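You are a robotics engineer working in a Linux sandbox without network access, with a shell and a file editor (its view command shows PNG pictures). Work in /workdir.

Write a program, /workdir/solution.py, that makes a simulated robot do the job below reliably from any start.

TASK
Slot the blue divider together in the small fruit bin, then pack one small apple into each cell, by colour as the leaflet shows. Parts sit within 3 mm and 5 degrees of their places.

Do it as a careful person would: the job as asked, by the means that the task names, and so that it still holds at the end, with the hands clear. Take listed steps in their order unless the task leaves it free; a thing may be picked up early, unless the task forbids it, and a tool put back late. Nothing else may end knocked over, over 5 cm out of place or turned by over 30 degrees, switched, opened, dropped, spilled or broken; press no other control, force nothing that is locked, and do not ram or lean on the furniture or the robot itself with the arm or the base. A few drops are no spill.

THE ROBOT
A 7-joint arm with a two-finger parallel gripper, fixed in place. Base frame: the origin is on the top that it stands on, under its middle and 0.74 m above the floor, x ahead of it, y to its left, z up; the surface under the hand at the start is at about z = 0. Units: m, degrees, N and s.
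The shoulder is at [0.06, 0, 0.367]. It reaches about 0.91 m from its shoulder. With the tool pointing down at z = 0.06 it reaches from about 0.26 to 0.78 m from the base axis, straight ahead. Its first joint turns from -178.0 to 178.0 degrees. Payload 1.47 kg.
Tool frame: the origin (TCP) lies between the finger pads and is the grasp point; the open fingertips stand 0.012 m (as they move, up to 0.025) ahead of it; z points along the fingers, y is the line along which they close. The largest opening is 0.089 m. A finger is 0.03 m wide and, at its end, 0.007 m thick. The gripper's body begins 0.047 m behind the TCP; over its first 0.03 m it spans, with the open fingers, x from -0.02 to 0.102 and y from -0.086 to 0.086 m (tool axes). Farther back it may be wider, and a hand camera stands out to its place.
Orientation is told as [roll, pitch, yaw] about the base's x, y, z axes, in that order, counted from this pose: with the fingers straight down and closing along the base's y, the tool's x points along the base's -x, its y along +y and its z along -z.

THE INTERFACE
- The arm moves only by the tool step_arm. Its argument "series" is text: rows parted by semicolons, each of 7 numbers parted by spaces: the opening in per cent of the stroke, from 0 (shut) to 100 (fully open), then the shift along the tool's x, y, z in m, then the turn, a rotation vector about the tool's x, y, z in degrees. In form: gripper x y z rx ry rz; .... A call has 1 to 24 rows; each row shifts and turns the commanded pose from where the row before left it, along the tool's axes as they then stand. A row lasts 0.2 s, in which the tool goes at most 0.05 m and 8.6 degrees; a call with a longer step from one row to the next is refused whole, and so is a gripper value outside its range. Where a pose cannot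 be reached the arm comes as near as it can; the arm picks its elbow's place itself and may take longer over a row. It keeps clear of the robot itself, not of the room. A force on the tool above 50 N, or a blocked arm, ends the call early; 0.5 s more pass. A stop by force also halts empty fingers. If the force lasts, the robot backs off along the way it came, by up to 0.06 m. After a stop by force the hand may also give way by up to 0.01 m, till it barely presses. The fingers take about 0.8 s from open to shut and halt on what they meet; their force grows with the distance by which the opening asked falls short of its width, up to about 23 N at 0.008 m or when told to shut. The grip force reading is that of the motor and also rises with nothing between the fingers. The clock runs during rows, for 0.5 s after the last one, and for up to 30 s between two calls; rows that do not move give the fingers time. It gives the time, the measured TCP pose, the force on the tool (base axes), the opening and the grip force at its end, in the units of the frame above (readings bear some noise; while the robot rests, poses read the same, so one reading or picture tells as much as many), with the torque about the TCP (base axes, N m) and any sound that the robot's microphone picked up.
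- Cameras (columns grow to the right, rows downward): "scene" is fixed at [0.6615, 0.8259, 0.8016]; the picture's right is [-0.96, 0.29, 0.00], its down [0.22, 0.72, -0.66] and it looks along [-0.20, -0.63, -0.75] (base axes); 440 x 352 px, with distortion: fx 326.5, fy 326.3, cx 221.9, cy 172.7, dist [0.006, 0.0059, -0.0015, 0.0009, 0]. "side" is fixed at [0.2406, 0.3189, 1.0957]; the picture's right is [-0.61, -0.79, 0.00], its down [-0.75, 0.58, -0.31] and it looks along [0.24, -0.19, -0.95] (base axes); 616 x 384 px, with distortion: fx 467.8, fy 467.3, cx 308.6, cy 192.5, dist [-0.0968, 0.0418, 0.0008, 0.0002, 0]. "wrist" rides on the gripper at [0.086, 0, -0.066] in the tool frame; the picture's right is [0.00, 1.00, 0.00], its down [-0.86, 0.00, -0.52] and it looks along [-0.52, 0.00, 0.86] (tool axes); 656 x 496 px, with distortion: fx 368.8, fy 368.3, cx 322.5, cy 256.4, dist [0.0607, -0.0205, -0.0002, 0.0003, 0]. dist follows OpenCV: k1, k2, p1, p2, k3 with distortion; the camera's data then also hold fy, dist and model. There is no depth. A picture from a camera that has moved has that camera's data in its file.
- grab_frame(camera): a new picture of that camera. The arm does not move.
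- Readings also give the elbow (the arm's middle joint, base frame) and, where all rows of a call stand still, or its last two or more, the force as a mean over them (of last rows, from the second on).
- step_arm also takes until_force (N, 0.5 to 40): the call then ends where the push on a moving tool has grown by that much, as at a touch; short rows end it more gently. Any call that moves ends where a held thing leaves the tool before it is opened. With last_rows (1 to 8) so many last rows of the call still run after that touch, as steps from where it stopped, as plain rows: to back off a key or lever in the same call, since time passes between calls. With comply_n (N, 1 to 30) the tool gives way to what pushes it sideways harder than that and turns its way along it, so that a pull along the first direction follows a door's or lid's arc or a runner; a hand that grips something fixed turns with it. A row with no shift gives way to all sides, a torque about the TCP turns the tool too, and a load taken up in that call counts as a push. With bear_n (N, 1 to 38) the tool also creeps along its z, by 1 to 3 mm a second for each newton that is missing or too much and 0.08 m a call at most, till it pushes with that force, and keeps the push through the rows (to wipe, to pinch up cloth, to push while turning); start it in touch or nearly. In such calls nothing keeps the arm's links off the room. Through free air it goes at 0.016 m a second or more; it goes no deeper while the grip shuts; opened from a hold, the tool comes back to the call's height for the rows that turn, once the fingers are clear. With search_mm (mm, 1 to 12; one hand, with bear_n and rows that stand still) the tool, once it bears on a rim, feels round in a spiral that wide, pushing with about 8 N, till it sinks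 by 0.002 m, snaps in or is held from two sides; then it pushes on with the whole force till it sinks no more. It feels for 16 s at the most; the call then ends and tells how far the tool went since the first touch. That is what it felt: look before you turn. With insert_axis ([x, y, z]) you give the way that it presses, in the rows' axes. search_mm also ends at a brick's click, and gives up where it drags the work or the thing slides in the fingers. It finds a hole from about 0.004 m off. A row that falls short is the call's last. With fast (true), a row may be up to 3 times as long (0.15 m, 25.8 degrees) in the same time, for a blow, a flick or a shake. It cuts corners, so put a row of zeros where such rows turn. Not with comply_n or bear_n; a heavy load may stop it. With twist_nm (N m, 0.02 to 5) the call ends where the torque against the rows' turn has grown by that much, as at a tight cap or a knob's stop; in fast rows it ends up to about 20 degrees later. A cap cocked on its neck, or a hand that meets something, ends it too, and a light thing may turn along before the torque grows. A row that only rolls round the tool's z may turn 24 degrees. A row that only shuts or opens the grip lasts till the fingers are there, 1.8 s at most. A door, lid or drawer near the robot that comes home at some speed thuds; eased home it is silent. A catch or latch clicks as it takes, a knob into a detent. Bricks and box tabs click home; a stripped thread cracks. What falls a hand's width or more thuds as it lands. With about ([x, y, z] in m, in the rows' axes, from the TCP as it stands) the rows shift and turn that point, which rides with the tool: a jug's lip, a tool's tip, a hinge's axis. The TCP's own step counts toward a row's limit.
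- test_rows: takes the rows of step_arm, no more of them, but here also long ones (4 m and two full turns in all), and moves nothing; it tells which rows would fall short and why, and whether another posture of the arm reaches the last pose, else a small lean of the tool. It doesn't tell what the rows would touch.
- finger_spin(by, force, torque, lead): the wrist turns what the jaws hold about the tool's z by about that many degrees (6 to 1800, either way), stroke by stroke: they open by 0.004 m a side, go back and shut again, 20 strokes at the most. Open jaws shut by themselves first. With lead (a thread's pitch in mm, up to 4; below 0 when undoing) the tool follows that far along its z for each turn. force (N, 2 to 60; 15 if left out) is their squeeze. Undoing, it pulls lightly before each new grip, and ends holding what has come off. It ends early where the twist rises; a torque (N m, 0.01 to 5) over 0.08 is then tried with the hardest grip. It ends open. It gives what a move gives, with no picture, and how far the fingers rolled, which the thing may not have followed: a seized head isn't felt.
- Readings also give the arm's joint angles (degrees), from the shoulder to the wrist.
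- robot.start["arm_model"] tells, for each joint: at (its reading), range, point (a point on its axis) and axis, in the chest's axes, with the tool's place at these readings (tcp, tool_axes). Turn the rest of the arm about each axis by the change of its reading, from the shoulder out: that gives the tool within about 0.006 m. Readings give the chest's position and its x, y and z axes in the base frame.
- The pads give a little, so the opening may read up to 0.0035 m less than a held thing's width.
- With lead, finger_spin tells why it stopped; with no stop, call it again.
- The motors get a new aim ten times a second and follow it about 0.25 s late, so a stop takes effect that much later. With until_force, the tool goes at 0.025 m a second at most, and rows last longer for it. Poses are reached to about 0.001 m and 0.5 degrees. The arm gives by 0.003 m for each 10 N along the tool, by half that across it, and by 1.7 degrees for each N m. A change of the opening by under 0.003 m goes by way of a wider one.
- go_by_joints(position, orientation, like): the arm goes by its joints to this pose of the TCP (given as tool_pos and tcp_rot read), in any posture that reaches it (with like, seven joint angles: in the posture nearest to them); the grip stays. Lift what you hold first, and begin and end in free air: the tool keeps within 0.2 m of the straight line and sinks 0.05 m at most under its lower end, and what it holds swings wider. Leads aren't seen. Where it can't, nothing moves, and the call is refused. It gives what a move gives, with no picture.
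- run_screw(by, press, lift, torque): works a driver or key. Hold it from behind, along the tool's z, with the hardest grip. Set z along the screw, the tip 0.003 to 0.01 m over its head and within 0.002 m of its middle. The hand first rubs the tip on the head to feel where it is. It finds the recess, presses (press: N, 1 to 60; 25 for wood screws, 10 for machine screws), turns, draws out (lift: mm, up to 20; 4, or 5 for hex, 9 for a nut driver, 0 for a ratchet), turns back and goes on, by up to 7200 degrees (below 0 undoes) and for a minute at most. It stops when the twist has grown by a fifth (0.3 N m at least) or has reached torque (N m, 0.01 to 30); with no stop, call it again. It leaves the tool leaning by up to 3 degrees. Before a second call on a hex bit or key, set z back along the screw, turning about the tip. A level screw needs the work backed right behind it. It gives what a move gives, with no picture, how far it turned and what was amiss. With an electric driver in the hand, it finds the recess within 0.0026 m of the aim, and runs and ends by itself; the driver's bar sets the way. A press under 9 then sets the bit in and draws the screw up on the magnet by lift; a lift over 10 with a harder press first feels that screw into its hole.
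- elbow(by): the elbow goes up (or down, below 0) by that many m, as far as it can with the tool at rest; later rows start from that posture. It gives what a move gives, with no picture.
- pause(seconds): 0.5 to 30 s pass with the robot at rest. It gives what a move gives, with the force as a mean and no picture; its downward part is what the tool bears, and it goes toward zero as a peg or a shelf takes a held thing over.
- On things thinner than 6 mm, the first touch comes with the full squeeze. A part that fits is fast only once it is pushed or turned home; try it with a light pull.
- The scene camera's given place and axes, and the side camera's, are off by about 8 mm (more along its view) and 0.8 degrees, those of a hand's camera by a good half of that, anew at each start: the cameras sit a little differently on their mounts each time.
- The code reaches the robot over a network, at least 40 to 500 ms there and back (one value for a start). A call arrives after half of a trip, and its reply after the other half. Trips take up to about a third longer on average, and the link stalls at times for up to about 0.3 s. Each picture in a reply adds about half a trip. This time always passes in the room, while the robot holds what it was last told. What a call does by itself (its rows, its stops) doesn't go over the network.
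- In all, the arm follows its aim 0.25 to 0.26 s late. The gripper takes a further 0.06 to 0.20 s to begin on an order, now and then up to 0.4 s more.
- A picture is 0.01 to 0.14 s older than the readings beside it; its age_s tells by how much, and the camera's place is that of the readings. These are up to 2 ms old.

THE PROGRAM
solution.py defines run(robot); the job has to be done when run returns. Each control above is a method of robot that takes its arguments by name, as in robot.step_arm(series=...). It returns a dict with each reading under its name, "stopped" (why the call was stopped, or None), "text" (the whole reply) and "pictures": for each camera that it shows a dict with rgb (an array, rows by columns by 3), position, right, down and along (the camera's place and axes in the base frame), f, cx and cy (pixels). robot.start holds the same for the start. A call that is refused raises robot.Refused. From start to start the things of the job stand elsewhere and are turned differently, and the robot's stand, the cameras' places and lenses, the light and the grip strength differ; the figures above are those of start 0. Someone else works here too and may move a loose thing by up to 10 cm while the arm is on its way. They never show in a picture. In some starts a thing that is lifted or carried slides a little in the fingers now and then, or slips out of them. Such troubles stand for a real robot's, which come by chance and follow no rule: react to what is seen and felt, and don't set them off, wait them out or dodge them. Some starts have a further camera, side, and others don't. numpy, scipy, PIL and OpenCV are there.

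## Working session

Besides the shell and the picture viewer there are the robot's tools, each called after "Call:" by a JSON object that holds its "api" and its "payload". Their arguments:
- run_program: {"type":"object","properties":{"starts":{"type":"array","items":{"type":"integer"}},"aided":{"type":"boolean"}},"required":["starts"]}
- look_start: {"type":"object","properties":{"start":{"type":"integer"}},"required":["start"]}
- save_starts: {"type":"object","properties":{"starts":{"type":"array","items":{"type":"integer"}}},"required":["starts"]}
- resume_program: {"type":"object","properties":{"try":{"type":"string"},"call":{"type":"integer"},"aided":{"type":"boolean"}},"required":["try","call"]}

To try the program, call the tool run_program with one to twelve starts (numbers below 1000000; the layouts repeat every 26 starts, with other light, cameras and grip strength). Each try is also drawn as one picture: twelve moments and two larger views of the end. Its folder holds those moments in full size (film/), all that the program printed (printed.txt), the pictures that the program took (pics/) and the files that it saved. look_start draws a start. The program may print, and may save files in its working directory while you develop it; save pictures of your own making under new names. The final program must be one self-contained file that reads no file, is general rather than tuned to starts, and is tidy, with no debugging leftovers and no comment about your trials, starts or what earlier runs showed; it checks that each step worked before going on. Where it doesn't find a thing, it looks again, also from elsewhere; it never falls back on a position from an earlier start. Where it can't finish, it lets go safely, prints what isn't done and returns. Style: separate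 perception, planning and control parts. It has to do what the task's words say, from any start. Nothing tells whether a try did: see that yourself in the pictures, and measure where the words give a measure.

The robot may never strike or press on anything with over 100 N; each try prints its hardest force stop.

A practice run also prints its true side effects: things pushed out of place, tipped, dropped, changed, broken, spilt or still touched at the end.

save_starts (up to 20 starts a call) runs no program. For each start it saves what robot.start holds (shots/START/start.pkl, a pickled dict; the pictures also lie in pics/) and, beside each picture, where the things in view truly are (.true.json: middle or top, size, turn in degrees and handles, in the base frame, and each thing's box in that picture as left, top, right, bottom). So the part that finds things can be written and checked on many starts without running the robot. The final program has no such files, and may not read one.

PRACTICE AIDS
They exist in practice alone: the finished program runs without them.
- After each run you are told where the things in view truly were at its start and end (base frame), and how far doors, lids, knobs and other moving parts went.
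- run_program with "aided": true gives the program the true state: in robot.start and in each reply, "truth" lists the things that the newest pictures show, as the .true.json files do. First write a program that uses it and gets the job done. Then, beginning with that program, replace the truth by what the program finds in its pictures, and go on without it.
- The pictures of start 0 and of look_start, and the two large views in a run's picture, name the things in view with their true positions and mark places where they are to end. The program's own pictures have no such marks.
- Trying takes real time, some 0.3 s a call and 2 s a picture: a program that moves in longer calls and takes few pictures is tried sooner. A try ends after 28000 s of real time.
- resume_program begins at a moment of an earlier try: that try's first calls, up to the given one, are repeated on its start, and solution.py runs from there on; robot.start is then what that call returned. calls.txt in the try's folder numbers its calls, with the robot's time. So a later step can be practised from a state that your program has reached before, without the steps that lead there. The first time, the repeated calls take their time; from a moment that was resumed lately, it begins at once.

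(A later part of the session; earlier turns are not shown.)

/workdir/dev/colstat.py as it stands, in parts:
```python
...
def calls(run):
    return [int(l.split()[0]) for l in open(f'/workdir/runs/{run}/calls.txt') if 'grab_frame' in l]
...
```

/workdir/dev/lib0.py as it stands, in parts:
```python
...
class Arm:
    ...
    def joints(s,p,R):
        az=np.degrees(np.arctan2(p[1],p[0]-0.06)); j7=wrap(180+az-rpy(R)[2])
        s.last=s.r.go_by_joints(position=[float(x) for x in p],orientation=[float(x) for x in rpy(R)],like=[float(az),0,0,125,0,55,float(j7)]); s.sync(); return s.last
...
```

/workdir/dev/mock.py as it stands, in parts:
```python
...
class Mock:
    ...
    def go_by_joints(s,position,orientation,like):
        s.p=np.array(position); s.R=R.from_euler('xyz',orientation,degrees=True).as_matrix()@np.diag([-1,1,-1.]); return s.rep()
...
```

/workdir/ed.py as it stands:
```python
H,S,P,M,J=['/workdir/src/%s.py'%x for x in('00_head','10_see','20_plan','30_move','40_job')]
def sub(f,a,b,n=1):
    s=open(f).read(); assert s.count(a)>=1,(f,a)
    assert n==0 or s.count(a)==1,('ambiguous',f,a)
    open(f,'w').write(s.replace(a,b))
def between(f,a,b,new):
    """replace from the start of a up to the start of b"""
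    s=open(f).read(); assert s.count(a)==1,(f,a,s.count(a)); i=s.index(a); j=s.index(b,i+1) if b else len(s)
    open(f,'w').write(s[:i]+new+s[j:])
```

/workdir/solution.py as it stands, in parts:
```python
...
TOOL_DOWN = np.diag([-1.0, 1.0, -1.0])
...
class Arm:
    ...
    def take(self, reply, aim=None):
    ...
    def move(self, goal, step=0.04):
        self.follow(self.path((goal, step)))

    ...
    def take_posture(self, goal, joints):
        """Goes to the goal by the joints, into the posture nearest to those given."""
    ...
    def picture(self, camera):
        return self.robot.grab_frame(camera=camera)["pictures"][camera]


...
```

```bash
cd /workdir && python3 - <<'E'
import glob,re,numpy as np
# how far the bin is found to have moved after each apple set-down
for pat in ('035','036','037','039','045'):
  V=[]
  for d in sorted(glob.glob('runs/'+pat+'*')):
    last=None
    for l in open(d+'/log.txt'):
        if 'set down' in l or 'nudge' in l: last=l
        m=re.search(r'bin moved \[(.*?)\] (\S+)',l)
        if m and last:
            v=np.linalg.norm(np.array(m[1].split(),float)); V.append(v)
            if v>1.5: print('  ',d[5:],last.strip()[:75],m[1],m[2])
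            last=None
  print(pat,len(V),np.percentile(V,[50,90,100]).round(2))
E
```

```text
035 94 [0.2  0.39 0.75]
036 117 [0.22 0.44 1.19]
037 139 [0.22 0.45 0.93]
039 61 [0.22 0.47 0.67]
   045_start182187 [523 833s] set down (0, -1) 0.053 widest 0.06522314648084632 wrist -5.11746 -2.22   0.043  0.    0.04
   045_start182187 [538 856s] nudge 2.3503 0.0472 0.     -0.06
045 80 [0.25 0.5  2.35]
```

```bash
cd /workdir && python3 - <<'E'
import glob,re,json,numpy as np
A=[];B=[]
for d in sorted(glob.glob('runs/03[5-9]*')+glob.glob('runs/04*')):
    try: L=open(d+'/log.txt').read().split('\n')
    except: continue
    C={int(l.split()[0]):l.split()[-1] for l in open(d+'/calls.txt') if l[0].isdigit()}
    if len(glob.glob(d+'/log.txt'))==0 or d[5:8] in('042','043','044'): continue
    for l in L:
        m=re.search(r'\[(\d+) .*bin moved \[(.*?)\] (\S+)',l)
        if m:
            v=np.linalg.norm(np.array(m[2].split(),float))
            (A if C.get(int(m[1])-1)=='go_by_joints' else B).append(v)
print('after go_by_joints',len(A),np.sort(A).round(1)); print('others',len(B),np.percentile(B,[50,90,99]).round(2))
for d in sorted(glob.glob('runs/040*')):
    C=[l.split()[-1] for l in open(d+'/calls.txt') if l[0].isdigit()]
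    print(d,[i+1 for i,c in enumerate(C[:-1]) if c=='go_by_joints' and C[i+1]=='grab_frame'])
E
```

```text
after go_by_joints 391 [0.  0.  0.  0.  0.  0.  0.  0.  0.  0.  0.  0.  0.1 0.1 0.1 0.1 0.1 0.1
 0.1 0.1 0.1 0.1 0.1 0.1 0.1 0.1 0.1 0.1 0.1 0.1 0.1 0.1 0.1 0.1 0.1 0.1
 0.1 0.1 0.1 0.1 0.1 0.1 0.1 0.1 0.1 0.1 0.1 0.1 0.1 0.1 0.1 0.1 0.1 0.1
 0.1 0.1 0.1 0.1 0.1 0.1 0.1 0.1 0.1 0.1 0.1 0.1 0.1 0.1 0.1 0.1 0.1 0.1
 0.1 0.1 0.1 0.1 0.1 0.1 0.1 0.1 0.1 0.1 0.1 0.1 0.1 0.1 0.1 0.1 0.1 0.1
 0.1 0.1 0.1 0.1 0.1 0.1 0.1 0.1 0.1 0.1 0.1 0.1 0.1 0.1 0.1 0.1 0.1 0.1
 0.1 0.1 0.2 0.2 0.2 0.2 0.2 0.2 0.2 0.2 0.2 0.2 0.2 0.2 0.2 0.2 0.2 0.2
 0.2 0.2 0.2 0.2 0.2 0.2 0.2 0.2 0.2 0.2 0.2 0.2 0.2 0.2 0.2 0.2 0.2 0.2
 0.2 0.2 0.2 0.2 0.2 0.2 0.2 0.2 0.2 0.2 0.2 0.2 0.2 0.2 0.2 0.2 0.2 0.2
 0.2 0.2 0.2 0.2 0.2 0.2 0.2 0.2 0.2 0.2 0.2 0.2 0.2 0.2 0.2 0.2 0.2 0.2
 0.2 0.2 0.2 0.2 0.2 0.2 0.2 0.2 0.2 0.2 0.2 0.2 0.2 0.2 0.2 0.2 0.2 0.2
 0.2 0.2 0.2 0.2 0.2 0.3 0.3 0.3 0.3 0.3 0.3 0.3 0.3 0.3 0.3 0.3 0.3 0.3
 0.3 0.3 0.3 0.3 0.3 0.3 0.3 0.3 0.3 0.3 0.3 0.3 0.3 0.3 0.3 0.3 0.3 0.3
 0.3 0.3 0.3 0.3 0.3 0.3 0.3 0.3 0.3 0.3 0.3 0.3 0.3 0.3 0.3 0.3 0.3 0.3
 0.3 0.3 0.3 0.3 0.3 0.3 0.3 0.3 0.3 0.3 0.3 0.3 0.3 0.3 0.3 0.3 0.3 0.3
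 0.3 0.3 0.3 0.3 0.3 0.3 0.3 0.3 0.3 0.3 0.4 0.4 0.4 0.4 0.4 0.4 0.4 0.4
 0.4 0.4 0.4 0.4 0.4 0.4 0.4 0.4 0.4 0.4 0.4 0.4 0.4 0.4 0.4 0.4 0.4 0.4
 0.4 0.4 0.4 0.4 0.4 0.4 0.4 0.4 0.4 0.4 0.4 0.4 0.4 0.4 0.4 0.4 0.4 0.4
 0.4 0.4 0.4 0.4 0.4 0.4 0.4 0.4 0.4 0.4 0.4 0.4 0.4 0.5 0.5 0.5 0.5 0.5
 0.5 0.5 0.5 0.5 0.5 0.5 0.5 0.5 0.5 0.5 0.5 0.5 0.5 0.5 0.5 0.5 0.5 0.5
 0.5 0.5 0.5 0.5 0.5 0.6 0.6 0.6 0.6 0.6 0.6 0.6 0.6 0.6 0.6 0.7 0.7 0.7
 0.7 0.8 0.8 0.8 0.9 1.1 1.2 1.3 1.3 1.4 1.5 2.  2.2]
others 366 [0.22 0.48 1.72]
runs/040_start156026 [4, 10, 20, 60, 92, 98, 165, 208, 227, 250, 256, 275, 322, 327, 348, 373]
runs/040_start156080 [4, 7, 10, 20, 54, 61, 127, 154, 162, 184, 210, 256, 274, 295, 313, 318, 335, 442]
runs/040_start156133 [4, 8, 11, 54, 87, 158, 161, 180, 183, 210, 233, 236, 298, 301, 327, 330, 351, 376]
runs/040_start156187 [4, 10, 55, 129, 155, 181, 184, 203, 206, 228, 231, 234, 257, 300, 303, 327, 349, 354, 374, 400, 403]
runs/040_start156240 [4, 8, 11, 21, 28, 31, 59, 66, 96, 103, 138, 164, 171, 194, 219, 282, 305, 351, 425]
runs/040_start156293 [9, 27, 87, 121, 127, 155, 183, 186, 208, 211, 232, 237, 263, 282, 287, 310, 313, 316, 335, 340, 381]
runs/040_start156348 [4, 8, 11, 21, 24, 60, 67, 99, 131, 138, 173, 221, 226, 248, 272, 275, 323, 328, 349, 374, 379, 403, 406, 451, 456, 474]
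runs/040_start156403 [4, 8, 56, 63, 95, 129, 157]
runs/040_start156458 [4, 8, 20, 57, 92, 155, 164, 185, 227, 250, 253, 275, 278, 301, 322, 343, 388, 411, 418, 438, 465]
runs/040_start156513 [18, 53, 96, 159, 168, 188, 193, 214, 240, 259, 327, 347, 352, 400]
runs/040_start156568 [4, 10, 28, 93, 100, 131, 167, 197, 200, 203, 225, 228, 296, 317, 338, 356, 382, 402, 421, 445, 448, 467, 470, 493, 498, 522, 572, 596]
runs/040_start156623 [4, 10, 28, 60, 86, 93, 120, 193, 196, 199, 217, 240, 243, 246, 264, 286, 307, 310, 330, 335, 354]
```

```bash
cd /workdir && python3 - <<'E'
from ed import *
between(M,'    def take_posture(self, goal, joints):','    def picture(self','''    def take_posture(self, goal, joints):
        """Goes to the goal by the joints, into the posture nearest to those given, and comes to rest."""
        angles = Rotation.from_matrix(goal.R @ TOOL_DOWN).as_euler("xyz", degrees=True)
        with contextlib.suppress(self.robot.Refused):
            self.take(self.robot.go_by_joints(
                position=goal.p.tolist(), orientation=angles.tolist(), like=joints.tolist()))
        self.move(goal)

''')
E
cat mkfinal.py; python3 mkfinal.py; grep -nE "note\(|DEV|DBG|SIZES|__import__|_truth" solution.py; wc solution.py; md5sum solution.py
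```

```text
import ast, glob, re, py_compile
lines = []
for f in sorted(glob.glob('/workdir/src/[0-8]*.py')):
    lines += [l for l in open(f) if not l.lstrip().startswith('note(') and not l.rstrip().endswith('# DEV')]
text = re.sub(r'\n{4,}', '\n\n\n', ''.join(lines)).rstrip() + '\n'
open('/workdir/solution.py', 'w').write(text)
py_compile.compile('/workdir/solution.py', doraise=True)
tree = ast.parse(text)
used = [n.id for n in ast.walk(tree) if isinstance(n, ast.Name) and isinstance(n.ctx, ast.Load)] + [n.attr for n in ast.walk(tree) if isinstance(n, ast.Attribute) and isinstance(n.ctx, ast.Load)]
defined = [n.name for n in ast.walk(tree) if isinstance(n, (ast.FunctionDef, ast.ClassDef))] + [n.id for n in ast.walk(tree) if isinstance(n, ast.Name) and isinstance(n.ctx, ast.Store)] + [n.attr for n in ast.walk(tree) if isinstance(n, ast.Attribute) and isinstance(n.ctx, ast.Store)] + [a.asname or a.name for n in ast.walk(tree) if isinstance(n, (ast.Import, ast.ImportFrom)) for a in n.names]
print('unused:', sorted({d for d in defined if d not in used and not d.startswith('_') and d != 'run'}))
for fn in ast.walk(tree):
    if isinstance(fn, ast.FunctionDef):
        loads = {n.id for n in ast.walk(fn) if isinstance(n, ast.Name) and isinstance(n.ctx, ast.Load)}
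        stores = {n.id for n in ast.walk(fn) if isinstance(n, ast.Name) and isinstance(n.ctx, ast.Store)} | {a.arg for a in fn.args.args}
        if stores - loads - {'_', 'self'}: print(fn.name, 'unused', stores - loads - {'_', 'self'})
import builtins
args = {a.arg for n in ast.walk(tree) if isinstance(n, ast.arguments) for a in n.args + n.kwonlyargs + [x for x in (n.vararg, n.kwarg) if x]} | {n.name for n in ast.walk(tree) if isinstance(n, ast.ExceptHandler)}
print('undefined:', {n.id for n in ast.walk(tree) if isinstance(n, ast.Name) and isinstance(n.ctx, ast.Load)} - set(defined) - args - set(dir(builtins)))
print('lines', text.count('\n'), 'long:', [(i + 1, len(l)) for i, l in enumerate(text.split('\n')) if len(l) > 120])
unused: []
undefined: set()
lines 2267 long: []
  2267  12614 110839 solution.py
2f15ef5062918d4ca6bfd0d0c1c5121f  solution.py
```

```bash
cd /workdir && cp solution.py final_v2.py && python3 -c "print([208000+26*7*k+l for k,l in enumerate([1,4,8,9,11,12,14,15,17,18,20,21])])"
```

```text
[208001, 208186, 208372, 208555, 208739, 208922, 209106, 209289, 209473, 209656, 209840, 210023]
```

Call:
{"api": "run_program", "payload": {"starts": [208001,208186,208372,208555,208739,208922,209106,209289,209473,209656,209840,210023], "aided": false}}

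```text
start 208001: the program ran to its end; ended at 851 s after 419 calls; force stops 0; side effects: none; picture: runs/046_start208001/film.png
truly, at the start (base frame, m): small fruit bin middle [0.416, -0.265, 0.028], turned -22.0 degrees; long divider strip middle [0.821, -0.338, 0.03], turned -74.0 degrees; short divider strip middle [0.769, -0.353, 0.03], turned -74.0 degrees; long divider strip middle [0.717, -0.368, 0.03], turned -74.0 degrees; short divider strip middle [0.665, -0.383, 0.03], turned -74.0 degrees; small apple middle [0.117, -0.292, 0.03], turned 3.0 degrees; small apple middle [0.037, -0.298, 0.029], turned 70.0 degrees; small apple middle [-0.041, -0.303, 0.029], turned 137.0 degrees; small apple middle [0.123, -0.372, 0.029], turned -156.0 degrees; small apple middle [0.043, -0.376, 0.03], turned -89.0 degrees; small apple middle [-0.038, -0.381, 0.029], turned -22.0 degrees; small apple middle [0.127, -0.452, 0.03], turned 45.0 degrees; small apple middle [0.047, -0.458, 0.029], turned 112.0 degrees; small apple middle [-0.032, -0.462, 0.03], turned 179.0 degrees; packing leaflet middle [0.4, -0.609, 0.133], turned 180.0 degrees; apple tray middle [0.043, -0.377, 0.007], turned -177.0 degrees
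truly, at the end (base frame, m): small fruit bin middle [0.416, -0.265, 0.028], turned -22.0 degrees; long divider strip middle [0.402, -0.301, 0.025], turned -22.0 degrees; short divider strip middle [0.375, -0.248, 0.025], turned -112.0 degrees; long divider strip middle [0.43, -0.229, 0.025], turned -22.0 degrees; short divider strip middle [0.457, -0.282, 0.025], turned 68.0 degrees; small apple middle [0.498, -0.299, 0.031], turned 18.0 degrees; small apple middle [0.528, -0.226, 0.03], turned 119.0 degrees; small apple middle [0.364, -0.16, 0.03], turned 171.0 degrees; small apple middle [0.416, -0.265, 0.03], turned -163.0 degrees; small apple middle [0.388, -0.338, 0.031], turned -100.0 degrees; small apple middle [0.304, -0.305, 0.03], turned 27.0 degrees; small apple middle [0.446, -0.194, 0.031], turned 154.0 degrees; small apple middle [0.469, -0.372, 0.03], turned 95.0 degrees; small apple middle [0.335, -0.233, 0.031], turned -148.0 degrees; strip rack middle [0.745, -0.359, 0.012], turned -164.0 degrees; packing leaflet middle [0.4, -0.609, 0.133], turned 180.0 degrees
Looking again, because the arm stopped: stopped in row 1: the held thing left the tool; the commanded pose is now the measured one.
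The divider is in and the apples are packed.

start 208186: the program ran to its end; ended at 875 s after 484 calls; force stops 0; side effects: none; picture: runs/046_start208186/film.png
truly, at the start (base frame, m): small fruit bin middle [0.392, 0.023, 0.028], turned 123.0 degrees; long divider strip middle [0.768, 0.261, 0.03], turned -58.0 degrees; short divider strip middle [0.722, 0.233, 0.03], turned -58.0 degrees; long divider strip middle [0.676, 0.204, 0.03], turned -58.0 degrees; short divider strip middle [0.63, 0.176, 0.03], turned -58.0 degrees; small apple middle [0.137, -0.133, 0.03], turned 67.0 degrees; small apple middle [0.106, -0.207, 0.029], turned 134.0 degrees; small apple middle [0.075, -0.28, 0.029], turned -159.0 degrees; small apple middle [0.211, -0.163, 0.029], turned -92.0 degrees; small apple middle [0.179, -0.237, 0.03], turned -25.0 degrees; small apple middle [0.147, -0.311, 0.029], turned 42.0 degrees; small apple middle [0.284, -0.196, 0.03], turned 109.0 degrees; small apple middle [0.254, -0.27, 0.029], turned 176.0 degrees; small apple middle [0.222, -0.342, 0.03], turned -117.0 degrees; strip rack middle [0.699, 0.219, 0.012], turned -148.0 degrees
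truly, at the end (base frame, m): small fruit bin middle [0.392, 0.023, 0.028], turned 123.0 degrees; long divider strip middle [0.425, 0.044, 0.025], turned -57.0 degrees; short divider strip middle [0.417, -0.014, 0.025], turned 33.0 degrees; long divider strip middle [0.36, 0.002, 0.025], turned -57.0 degrees; short divider strip middle [0.369, 0.06, 0.025], turned 33.0 degrees; small apple middle [0.328, -0.02, 0.031], turned 179.0 degrees; small apple middle [0.411, 0.141, 0.03], turned -98.0 degrees; small apple middle [0.506, -0.007, 0.03], turned -51.0 degrees; small apple middle [0.392, 0.023, 0.03], turned -55.0 degrees; small apple middle [0.458, 0.066, 0.031], turned 37.0 degrees; small apple middle [0.374, -0.094, 0.03], turned 119.0 degrees; small apple middle [0.344, 0.097, 0.031], turned 146.0 degrees; small apple middle [0.279, 0.055, 0.03], turned -136.0 degrees; small apple middle [0.441, -0.05, 0.031], turned -59.0 degrees; packing leaflet middle [0.619, -0.215, 0.133], turned -132.0 degrees; apple tray middle [0.179, -0.237, 0.007], turned -113.0 degrees
The divider is in and the apples are packed.

start 208372: the program ran to its end; ended at 814 s after 443 calls; force stops 0; side effects: none; picture: runs/046_start208372/film.png
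truly, at the start (base frame, m): small fruit bin middle [0.382, -0.284, 0.028], turned 179.0 degrees; long divider strip middle [0.766, -0.273, 0.03], turned -72.0 degrees; short divider strip middle [0.714, -0.29, 0.03], turned -72.0 degrees; long divider strip middle [0.663, -0.307, 0.03], turned -72.0 degrees; short divider strip middle [0.612, -0.323, 0.03], turned -72.0 degrees; small apple middle [0.089, -0.186, 0.03], turned 16.0 degrees; small apple middle [0.012, -0.209, 0.029], turned 83.0 degrees; small apple middle [-0.064, -0.23, 0.029], turned 150.0 degrees; small apple middle [0.112, -0.263, 0.029], turned -143.0 degrees; small apple middle [0.034, -0.284, 0.03], turned -76.0 degrees; small apple middle [-0.044, -0.306, 0.029], turned -9.0 degrees; small apple middle [0.132, -0.34, 0.03], turned 58.0 degrees; small apple middle [0.056, -0.363, 0.029], turned 125.0 degrees; small apple middle [-0.02, -0.384, 0.03], turned -168.0 degrees; packing leaflet middle [0.268, -0.567, 0.133], turned -179.0 degrees; apple tray middle [0.034, -0.285, 0.007], turned -164.0 degrees
truly, at the end (base frame, m): small fruit bin middle [0.382, -0.284, 0.028], turned 179.0 degrees; long divider strip middle [0.381, -0.322, 0.025], turned -1.0 degrees; short divider strip middle [0.338, -0.282, 0.025], turned -91.0 degrees; long divider strip middle [0.383, -0.244, 0.025], turned -1.0 degrees; short divider strip middle [0.426, -0.284, 0.025], turned -91.0 degrees; small apple middle [0.384, -0.205, 0.031], turned 46.0 degrees; small apple middle [0.47, -0.366, 0.03], turned 126.0 degrees; small apple middle [0.293, -0.36, 0.03], turned -101.0 degrees; small apple middle [0.382, -0.284, 0.03], turned -123.0 degrees; small apple middle [0.382, -0.361, 0.031], turned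 -27.0 degrees; small apple middle [0.294, -0.203, 0.03], turned -6.0 degrees; small apple middle [0.471, -0.285, 0.031], turned 81.0 degrees; small apple middle [0.472, -0.207, 0.03], turned 118.0 degrees; small apple middle [0.295, -0.281, 0.031], turned -124.0 degrees; packing leaflet middle [0.268, -0.567, 0.133], turned -179.0 degrees; apple tray middle [0.034, -0.285, 0.007], turned -164.0 degrees
Looking again, because the strip stands on something.
The divider is in and the apples are packed.

start 208555: the program ran to its end; ended at 618 s after 368 calls; force stops 0; side effects: none; picture: runs/046_start208555/film.png
truly, at the start (base frame, m): small fruit bin middle [0.451, -0.032, 0.028], turned -137.0 degrees; long divider strip middle [0.199, 0.266, 0.03], turned 43.0 degrees; short divider strip middle [0.236, 0.227, 0.03], turned 43.0 degrees; long divider strip middle [0.273, 0.187, 0.03], turned 43.0 degrees; short divider strip middle [0.31, 0.148, 0.03], turned 43.0 degrees; small apple middle [0.517, -0.315, 0.03], turned 121.0 degrees; small apple middle [0.56, -0.384, 0.029], turned -172.0 degrees; small apple middle [0.601, -0.451, 0.029], turned -105.0 degrees; small apple middle [0.586, -0.273, 0.029], turned -38.0 degrees; small apple middle [0.627, -0.342, 0.03], turned 29.0 degrees; small apple middle [0.668, -0.412, 0.029], turned 96.0 degrees; small apple middle [0.655, -0.233, 0.03], turned 163.0 degrees; small apple middle [0.697, -0.301, 0.029], turned -130.0 degrees; small apple middle [0.737, -0.369, 0.03], turned -63.0 degrees; strip rack middle [0.255, 0.207, 0.012], turned -47.0 degrees; packing leaflet middle [0.695, 0.134, 0.133], turned -53.0 degrees
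truly, at the end (base frame, m): small fruit bin middle [0.452, -0.032, 0.028], turned -137.0 degrees; long divider strip middle [0.466, 0.087, 0.058], turned -2.0 degrees; short divider strip middle [0.237, 0.226, 0.03], turned 43.0 degrees; long divider strip middle [0.425, -0.004, 0.025], turned 43.0 degrees; short divider strip middle [0.31, 0.148, 0.03], turned 43.0 degrees; small apple middle [0.517, -0.315, 0.03], turned 121.0 degrees; small apple middle [0.56, -0.384, 0.029], turned -172.0 degrees; small apple middle [0.601, -0.451, 0.029], turned -105.0 degrees; small apple middle [0.586, -0.273, 0.029], turned -38.0 degrees; small apple middle [0.627, -0.342, 0.03], turned 29.0 degrees; small apple middle [0.668, -0.412, 0.029], turned 96.0 degrees; small apple middle [0.655, -0.233, 0.03], turned 163.0 degrees; small apple middle [0.697, -0.301, 0.029], turned -130.0 degrees; small apple middle [0.737, -0.369, 0.03], turned -63.0 degrees
Looking again, because the arm stopped: stopped in row 4: the held thing left the tool; the commanded pose is now the measured one.
Looking again, because the arm stopped: stopped in row 9: the held thing left the tool; the commanded pose is now the measured one.
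Stopped, because a long strip was not found. Not done: the divider, packing the apples.

start 208739: the program ran to its end; ended at 921 s after 441 calls; force stops 0; side effects: none; picture: runs/046_start208739/film.png
truly, at the start (base frame, m): small fruit bin middle [0.357, 0.285, 0.028], turned 6.0 degrees; long divider strip middle [-0.042, 0.303, 0.03], turned 86.0 degrees; short divider strip middle [0.012, 0.3, 0.03], turned 86.0 degrees; long divider strip middle [0.066, 0.296, 0.03], turned 86.0 degrees; short divider strip middle [0.12, 0.293, 0.03], turned 86.0 degrees; small apple middle [0.591, 0.137, 0.03], turned -175.0 degrees; small apple middle [0.671, 0.145, 0.029], turned -108.0 degrees; small apple middle [0.75, 0.151, 0.029], turned -41.0 degrees; small apple middle [0.584, 0.217, 0.029], turned 26.0 degrees; small apple middle [0.664, 0.223, 0.03], turned 93.0 degrees; small apple middle [0.744, 0.229, 0.029], turned 160.0 degrees; small apple middle [0.578, 0.297, 0.03], turned -133.0 degrees; small apple middle [0.658, 0.305, 0.029], turned -66.0 degrees; small apple middle [0.737, 0.31, 0.03], turned 1.0 degrees; packing leaflet middle [0.361, 0.566, 0.133], turned -1.0 degrees; strip rack middle [0.039, 0.298, 0.012], turned -4.0 degrees
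truly, at the end (base frame, m): small fruit bin middle [0.359, 0.285, 0.028], turned 6.0 degrees; long divider strip middle [0.355, 0.323, 0.025], turned 6.0 degrees; short divider strip middle [0.402, 0.289, 0.025], turned 96.0 degrees; long divider strip middle [0.363, 0.246, 0.025], turned 6.0 degrees; short divider strip middle [0.315, 0.28, 0.025], turned 96.0 degrees; small apple middle [0.367, 0.207, 0.031], turned -159.0 degrees; small apple middle [0.264, 0.354, 0.03], turned -83.0 degrees; small apple middle [0.438, 0.373, 0.03], turned 20.0 degrees; small apple middle [0.359, 0.284, 0.03], turned 77.0 degrees; small apple middle [0.35, 0.361, 0.031], turned 143.0 degrees; small apple middle [0.456, 0.215, 0.03], turned -170.0 degrees; small apple middle [0.272, 0.277, 0.031], turned -102.0 degrees; small apple middle [0.277, 0.198, 0.03], turned 9.0 degrees; small apple middle [0.448, 0.296, 0.031], turned -36.0 degrees; packing leaflet middle [0.361, 0.566, 0.133], turned -1.0 degrees; strip rack middle [0.04, 0.298, 0.012], turned -4.0 degrees
The divider is in and the apples are packed.

start 208922: the program ran to its end; ended at 913 s after 525 calls; force stops 0; side effects: none; picture: runs/046_start208922/film.png
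truly, at the start (base frame, m): small fruit bin middle [0.289, -0.248, 0.028], turned -103.0 degrees; long divider strip middle [0.355, 0.175, 0.03], turned -7.0 degrees; short divider strip middle [0.348, 0.122, 0.03], turned -7.0 degrees; long divider strip middle [0.341, 0.068, 0.03], turned -7.0 degrees; short divider strip middle [0.335, 0.014, 0.03], turned -7.0 degrees; small apple middle [0.229, -0.525, 0.03], turned 101.0 degrees; small apple middle [0.245, -0.604, 0.029], turned 168.0 degrees; small apple middle [0.26, -0.682, 0.029], turned -125.0 degrees; small apple middle [0.308, -0.51, 0.029], turned -58.0 degrees; small apple middle [0.322, -0.588, 0.03], turned 9.0 degrees; small apple middle [0.337, -0.668, 0.029], turned 76.0 degrees; small apple middle [0.387, -0.496, 0.03], turned 143.0 degrees; small apple middle [0.403, -0.574, 0.029], turned -150.0 degrees; small apple middle [0.417, -0.652, 0.03], turned -83.0 degrees
truly, at the end (base frame, m): small fruit bin middle [0.29, -0.244, 0.028], turned -103.0 degrees; long divider strip middle [0.328, -0.253, 0.025], turned -103.0 degrees; short divider strip middle [0.28, -0.286, 0.025], turned -13.0 degrees; long divider strip middle [0.252, -0.235, 0.025], turned -103.0 degrees; short divider strip middle [0.299, -0.2, 0.025], turned -13.0 degrees; small apple middle [0.214, -0.227, 0.031], turned 98.0 degrees; small apple middle [0.388, -0.176, 0.03], turned 144.0 degrees; small apple middle [0.348, -0.346, 0.03], turned -93.0 degrees; small apple middle [0.29, -0.242, 0.03], turned -25.0 degrees; small apple middle [0.366, -0.26, 0.031], turned 37.0 degrees; small apple middle [0.192, -0.312, 0.03], turned 78.0 degrees; small apple middle [0.31, -0.157, 0.031], turned 123.0 degrees; small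 apple middle [0.235, -0.14, 0.03], turned -88.0 degrees; small apple middle [0.271, -0.329, 0.031], turned -72.0 degrees; packing leaflet middle [0.595, -0.186, 0.133], turned -85.0 degrees; strip rack middle [0.345, 0.096, 0.012], turned -97.0 degrees
The divider is in and the apples are packed.

start 209106: the program ran to its end; ended at 858 s after 465 calls; force stops 0; side effects: none; picture: runs/046_start209106/film.png
truly, at the start (base frame, m): small fruit bin middle [0.43, 0.057, 0.028], turned -40.0 degrees; long divider strip middle [0.795, 0.29, 0.03], turned -61.0 degrees; short divider strip middle [0.748, 0.263, 0.03], turned -61.0 degrees; long divider strip middle [0.701, 0.237, 0.03], turned -61.0 degrees; short divider strip middle [0.654, 0.21, 0.03], turned -61.0 degrees; small apple middle [0.236, -0.081, 0.03], turned 51.0 degrees; small apple middle [0.186, -0.144, 0.029], turned 118.0 degrees; small apple middle [0.136, -0.206, 0.029], turned -175.0 degrees; small apple middle [0.298, -0.131, 0.029], turned -108.0 degrees; small apple middle [0.248, -0.193, 0.03], turned -41.0 degrees; small apple middle [0.196, -0.256, 0.029], turned 26.0 degrees; small apple middle [0.36, -0.183, 0.03], turned 93.0 degrees; small apple middle [0.31, -0.245, 0.029], turned 160.0 degrees; small apple middle [0.26, -0.306, 0.03], turned -133.0 degrees; packing leaflet middle [0.643, -0.199, 0.133], turned -133.0 degrees; apple tray middle [0.248, -0.194, 0.007], turned -129.0 degrees
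truly, at the end (base frame, m): small fruit bin middle [0.429, 0.058, 0.028], turned -40.0 degrees; long divider strip middle [0.405, 0.028, 0.025], turned -40.0 degrees; short divider strip middle [0.396, 0.086, 0.025], turned 50.0 degrees; long divider strip middle [0.454, 0.088, 0.025], turned -40.0 degrees; short divider strip middle [0.463, 0.03, 0.025], turned 50.0 degrees; small apple middle [0.496, 0.002, 0.031], turned 108.0 degrees; small apple middle [0.549, 0.062, 0.03], turned -157.0 degrees; small apple middle [0.312, 0.055, 0.03], turned -79.0 degrees; small apple middle [0.429, 0.058, 0.03], turned -64.0 degrees; small apple middle [0.379, -0.002, 0.031], turned -121.0 degrees; small apple middle [0.411, 0.176, 0.03], turned 106.0 degrees; small apple middle [0.48, 0.118, 0.031], turned 136.0 degrees; small apple middle [0.448, -0.059, 0.03], turned 175.0 degrees; small apple middle [0.362, 0.115, 0.031], turned 11.0 degrees; apple tray middle [0.248, -0.194, 0.007], turned -129.0 degrees; packing leaflet middle [0.643, -0.199, 0.133], turned -133.0 degrees
Looking again, because the apple met something above the cell's floor.
The divider is in and the apples are packed.

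start 209289: the program ran to its end; ended at 831 s after 503 calls; force stops 0; side effects: none; picture: runs/046_start209289/film.png
truly, at the start (base frame, m): small fruit bin middle [0.584, 0.12, 0.028], turned -135.0 degrees; long divider strip middle [0.798, 0.409, 0.03], turned -36.0 degrees; short divider strip middle [0.767, 0.365, 0.03], turned -36.0 degrees; long divider strip middle [0.735, 0.321, 0.03], turned -36.0 degrees; short divider strip middle [0.704, 0.277, 0.03], turned -36.0 degrees; small apple middle [0.312, 0.054, 0.03], turned 54.0 degrees; small apple middle [0.265, -0.012, 0.029], turned 121.0 degrees; small apple middle [0.219, -0.076, 0.029], turned -172.0 degrees; small apple middle [0.377, 0.008, 0.029], turned -105.0 degrees; small apple middle [0.33, -0.057, 0.03], turned -38.0 degrees; small apple middle [0.282, -0.123, 0.029], turned 29.0 degrees; small apple middle [0.441, -0.041, 0.03], turned 96.0 degrees; small apple middle [0.395, -0.106, 0.029], turned 163.0 degrees; small apple middle [0.348, -0.169, 0.03], turned -130.0 degrees; apple tray middle [0.33, -0.058, 0.007], turned -126.0 degrees; packing leaflet middle [0.821, -0.049, 0.133], turned -136.0 degrees
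truly, at the end (base frame, m): small fruit bin middle [0.583, 0.12, 0.028], turned -135.0 degrees; long divider strip middle [0.611, 0.092, 0.025], turned 45.0 degrees; short divider strip middle [0.552, 0.088, 0.025], turned -45.0 degrees; long divider strip middle [0.556, 0.147, 0.025], turned 45.0 degrees; short divider strip middle [0.615, 0.15, 0.025], turned -45.0 degrees; small apple middle [0.528, 0.176, 0.031], turned 140.0 degrees; small apple middle [0.701, 0.125, 0.03], turned 121.0 degrees; small apple middle [0.576, 0.001, 0.03], turned 178.0 degrees; small apple middle [0.582, 0.12, 0.03], turned -115.0 degrees; small apple middle [0.637, 0.065, 0.031], turned -33.0 degrees; small apple middle [0.465, 0.115, 0.03], turned -42.0 degrees; small apple middle [0.645, 0.181, 0.031], turned 23.0 degrees; small apple middle [0.592, 0.237, 0.03], turned 167.0 degrees; small apple middle [0.52, 0.057, 0.031], turned -161.0 degrees; apple tray middle [0.33, -0.058, 0.007], turned -126.0 degrees; packing leaflet middle [0.821, -0.049, 0.133], turned -136.0 degrees
The divider is in and the apples are packed.

start 209473: the program ran to its end; ended at 856 s after 483 calls; force stops 0; side effects: none; picture: runs/046_start209473/film.png
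truly, at the start (base frame, m): small fruit bin middle [0.453, 0.008, 0.028], turned -47.0 degrees; long divider strip middle [0.243, 0.312, 0.03], turned 33.0 degrees; short divider strip middle [0.272, 0.267, 0.03], turned 33.0 degrees; long divider strip middle [0.301, 0.222, 0.03], turned 33.0 degrees; short divider strip middle [0.331, 0.176, 0.03], turned 33.0 degrees; small apple middle [0.568, -0.244, 0.03], turned 142.0 degrees; small apple middle [0.633, -0.293, 0.029], turned -151.0 degrees; small apple middle [0.695, -0.341, 0.029], turned -84.0 degrees; small apple middle [0.617, -0.18, 0.029], turned -17.0 degrees; small apple middle [0.68, -0.229, 0.03], turned 50.0 degrees; small apple middle [0.744, -0.279, 0.029], turned 117.0 degrees; small apple middle [0.666, -0.117, 0.03], turned -176.0 degrees; small apple middle [0.73, -0.165, 0.029], turned -109.0 degrees; small apple middle [0.793, -0.214, 0.03], turned -42.0 degrees
truly, at the end (base frame, m): small fruit bin middle [0.453, 0.008, 0.028], turned -47.0 degrees; long divider strip middle [0.482, 0.035, 0.025], turned -47.0 degrees; short divider strip middle [0.483, -0.024, 0.025], turned 43.0 degrees; long divider strip middle [0.425, -0.019, 0.025], turned -47.0 degrees; short divider strip middle [0.423, 0.041, 0.025], turned 43.0 degrees; small apple middle [0.397, -0.046, 0.031], turned 145.0 degrees; small apple middle [0.451, 0.127, 0.03], turned -133.0 degrees; small apple middle [0.571, -0.001, 0.03], turned -43.0 degrees; small apple middle [0.453, 0.008, 0.03], turned 52.0 degrees; small apple middle [0.51, 0.062, 0.031], turned 94.0 degrees; small apple middle [0.457, -0.11, 0.03], turned 136.0 degrees; small apple middle [0.394, 0.073, 0.031], turned -157.0 degrees; small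 apple middle [0.336, 0.02, 0.03], turned -86.0 degrees; small apple middle [0.513, -0.057, 0.031], turned -24.0 degrees; strip rack middle [0.287, 0.244, 0.012], turned -57.0 degrees; packing leaflet middle [0.706, 0.15, 0.133], turned -46.0 degrees
The divider is in and the apples are packed.

start 209656: the program ran to its end; ended at 863 s after 507 calls; force stops 0; side effects: none; picture: runs/046_start209656/film.png
truly, at the start (base frame, m): small fruit bin middle [0.347, 0.318, 0.028], turned -12.0 degrees; long divider strip middle [-0.059, 0.359, 0.03], turned 84.0 degrees; short divider strip middle [-0.005, 0.353, 0.03], turned 84.0 degrees; long divider strip middle [0.048, 0.347, 0.03], turned 84.0 degrees; short divider strip middle [0.102, 0.341, 0.03], turned 84.0 degrees; small apple middle [0.588, 0.235, 0.03], turned 171.0 degrees; small apple middle [0.668, 0.223, 0.029], turned -122.0 degrees; small apple middle [0.746, 0.211, 0.029], turned -55.0 degrees; small apple middle [0.599, 0.314, 0.029], turned 12.0 degrees; small apple middle [0.679, 0.301, 0.03], turned 79.0 degrees; small apple middle [0.759, 0.289, 0.029], turned 146.0 degrees; small apple middle [0.613, 0.393, 0.03], turned -147.0 degrees; small apple middle [0.692, 0.382, 0.029], turned -80.0 degrees; small apple middle [0.77, 0.369, 0.03], turned -13.0 degrees; apple tray middle [0.679, 0.302, 0.007], turned -9.0 degrees
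truly, at the end (base frame, m): small fruit bin middle [0.348, 0.318, 0.028], turned -12.0 degrees; long divider strip middle [0.356, 0.356, 0.025], turned -12.0 degrees; short divider strip middle [0.391, 0.309, 0.025], turned 78.0 degrees; long divider strip middle [0.339, 0.28, 0.025], turned -12.0 degrees; short divider strip middle [0.305, 0.327, 0.025], turned 78.0 degrees; small apple middle [0.261, 0.336, 0.031], turned -106.0 degrees; small apple middle [0.246, 0.261, 0.03], turned -129.0 degrees; small apple middle [0.45, 0.377, 0.03], turned -22.0 degrees; small apple middle [0.347, 0.317, 0.03], turned 25.0 degrees; small apple middle [0.364, 0.394, 0.031], turned 102.0 degrees; small apple middle [0.418, 0.223, 0.03], turned 170.0 degrees; small apple middle [0.332, 0.241, 0.031], turned 126.0 degrees; small apple middle [0.278, 0.414, 0.03], turned -57.0 degrees; small apple middle [0.435, 0.301, 0.031], turned 35.0 degrees; strip rack middle [0.031, 0.349, 0.012], turned -6.0 degrees; packing leaflet middle [0.397, 0.598, 0.133], turned 1.0 degrees
Looking again, because the arm stopped: stopped in row 10: the held thing left the tool; the commanded pose is now the measured one.
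The divider is in and the apples are packed.

start 209840: the program ran to its end; ended at 802 s after 455 calls; force stops 0; side effects: none; picture: runs/046_start209840/film.png
truly, at the start (base frame, m): small fruit bin middle [0.471, 0.091, 0.028], turned -134.0 degrees; long divider strip middle [0.787, 0.301, 0.03], turned -56.0 degrees; short divider strip middle [0.742, 0.27, 0.03], turned -56.0 degrees; long divider strip middle [0.697, 0.24, 0.03], turned -56.0 degrees; short divider strip middle [0.653, 0.21, 0.03], turned -56.0 degrees; small apple middle [0.306, -0.037, 0.03], turned 45.0 degrees; small apple middle [0.249, -0.094, 0.029], turned 112.0 degrees; small apple middle [0.193, -0.149, 0.029], turned 179.0 degrees; small apple middle [0.363, -0.093, 0.029], turned -114.0 degrees; small apple middle [0.305, -0.149, 0.03], turned -47.0 degrees; small apple middle [0.279, -0.392, 0.025], turned -166.0 degrees; small apple middle [0.418, -0.151, 0.03], turned 87.0 degrees; small apple middle [0.362, -0.208, 0.029], turned 154.0 degrees; small apple middle [0.305, -0.263, 0.03], turned -139.0 degrees; strip rack middle [0.72, 0.255, 0.012], turned -146.0 degrees
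truly, at the end (base frame, m): small fruit bin middle [0.471, 0.091, 0.028], turned -134.0 degrees; long divider strip middle [0.499, 0.064, 0.025], turned 46.0 degrees; short divider strip middle [0.441, 0.059, 0.025], turned -44.0 degrees; long divider strip middle [0.443, 0.118, 0.025], turned 46.0 degrees; short divider strip middle [0.503, 0.123, 0.025], turned -44.0 degrees; small apple middle [0.533, 0.154, 0.031], turned 46.0 degrees; small apple middle [0.477, 0.209, 0.03], turned 101.0 degrees; small apple middle [0.354, 0.082, 0.03], turned -141.0 degrees; small apple middle [0.472, 0.092, 0.03], turned -114.0 degrees; small apple middle [0.526, 0.037, 0.031], turned -32.0 degrees; small apple middle [0.466, -0.026, 0.03], turned -115.0 degrees; small apple middle [0.416, 0.146, 0.031], turned -158.0 degrees; small apple middle [0.591, 0.1, 0.03], turned 164.0 degrees; small apple middle [0.41, 0.028, 0.031], turned -89.0 degrees; apple tray middle [0.305, -0.15, 0.007], turned -135.0 degrees; packing leaflet middle [0.633, -0.173, 0.133], turned -135.0 degrees
Looking again, because the fingers met something beside the apple.
The divider is in and the apples are packed.

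start 210023: the program ran to its end; ended at 813 s after 462 calls; force stops 0; side effects: none; picture: runs/046_start210023/film.png
truly, at the start (base frame, m): small fruit bin middle [0.504, 0.073, 0.028], turned -135.0 degrees; long divider strip middle [0.765, 0.339, 0.03], turned -25.0 degrees; short divider strip middle [0.742, 0.29, 0.03], turned -25.0 degrees; long divider strip middle [0.72, 0.241, 0.03], turned -25.0 degrees; short divider strip middle [0.697, 0.193, 0.03], turned -25.0 degrees; small apple middle [0.248, -0.08, 0.03], turned 63.0 degrees; small apple middle [0.212, -0.152, 0.029], turned 130.0 degrees; small apple middle [0.176, -0.222, 0.029], turned -163.0 degrees; small apple middle [0.319, -0.116, 0.029], turned -96.0 degrees; small apple middle [0.282, -0.187, 0.03], turned -29.0 degrees; small apple middle [0.245, -0.259, 0.029], turned 38.0 degrees; small apple middle [0.459, -0.168, 0.026], turned -145.0 degrees; small apple middle [0.354, -0.225, 0.029], turned 172.0 degrees; small apple middle [0.317, -0.296, 0.03], turned -121.0 degrees; packing leaflet middle [0.725, -0.142, 0.133], turned -135.0 degrees; apple tray middle [0.282, -0.188, 0.007], turned -117.0 degrees
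truly, at the end (base frame, m): small fruit bin middle [0.504, 0.074, 0.028], turned -135.0 degrees; long divider strip middle [0.532, 0.047, 0.025], turned 45.0 degrees; short divider strip middle [0.472, 0.043, 0.025], turned -45.0 degrees; long divider strip middle [0.476, 0.101, 0.025], turned 45.0 degrees; short divider strip middle [0.535, 0.105, 0.025], turned -45.0 degrees; small apple middle [0.448, 0.129, 0.031], turned 90.0 degrees; small apple middle [0.622, 0.081, 0.03], turned 93.0 degrees; small apple middle [0.499, -0.044, 0.03], turned -112.0 degrees; small apple middle [0.504, 0.072, 0.03], turned -86.0 degrees; small apple middle [0.56, 0.019, 0.031], turned -35.0 degrees; small apple middle [0.385, 0.066, 0.03], turned 19.0 degrees; small apple middle [0.567, 0.138, 0.031], turned -64.0 degrees; small apple middle [0.51, 0.192, 0.03], turned 166.0 degrees; small apple middle [0.443, 0.012, 0.031], turned -152.0 degrees; apple tray middle [0.282, -0.188, 0.007], turned -117.0 degrees; packing leaflet middle [0.725, -0.142, 0.133], turned -135.0 degrees
The divider is in and the apples are packed.
```

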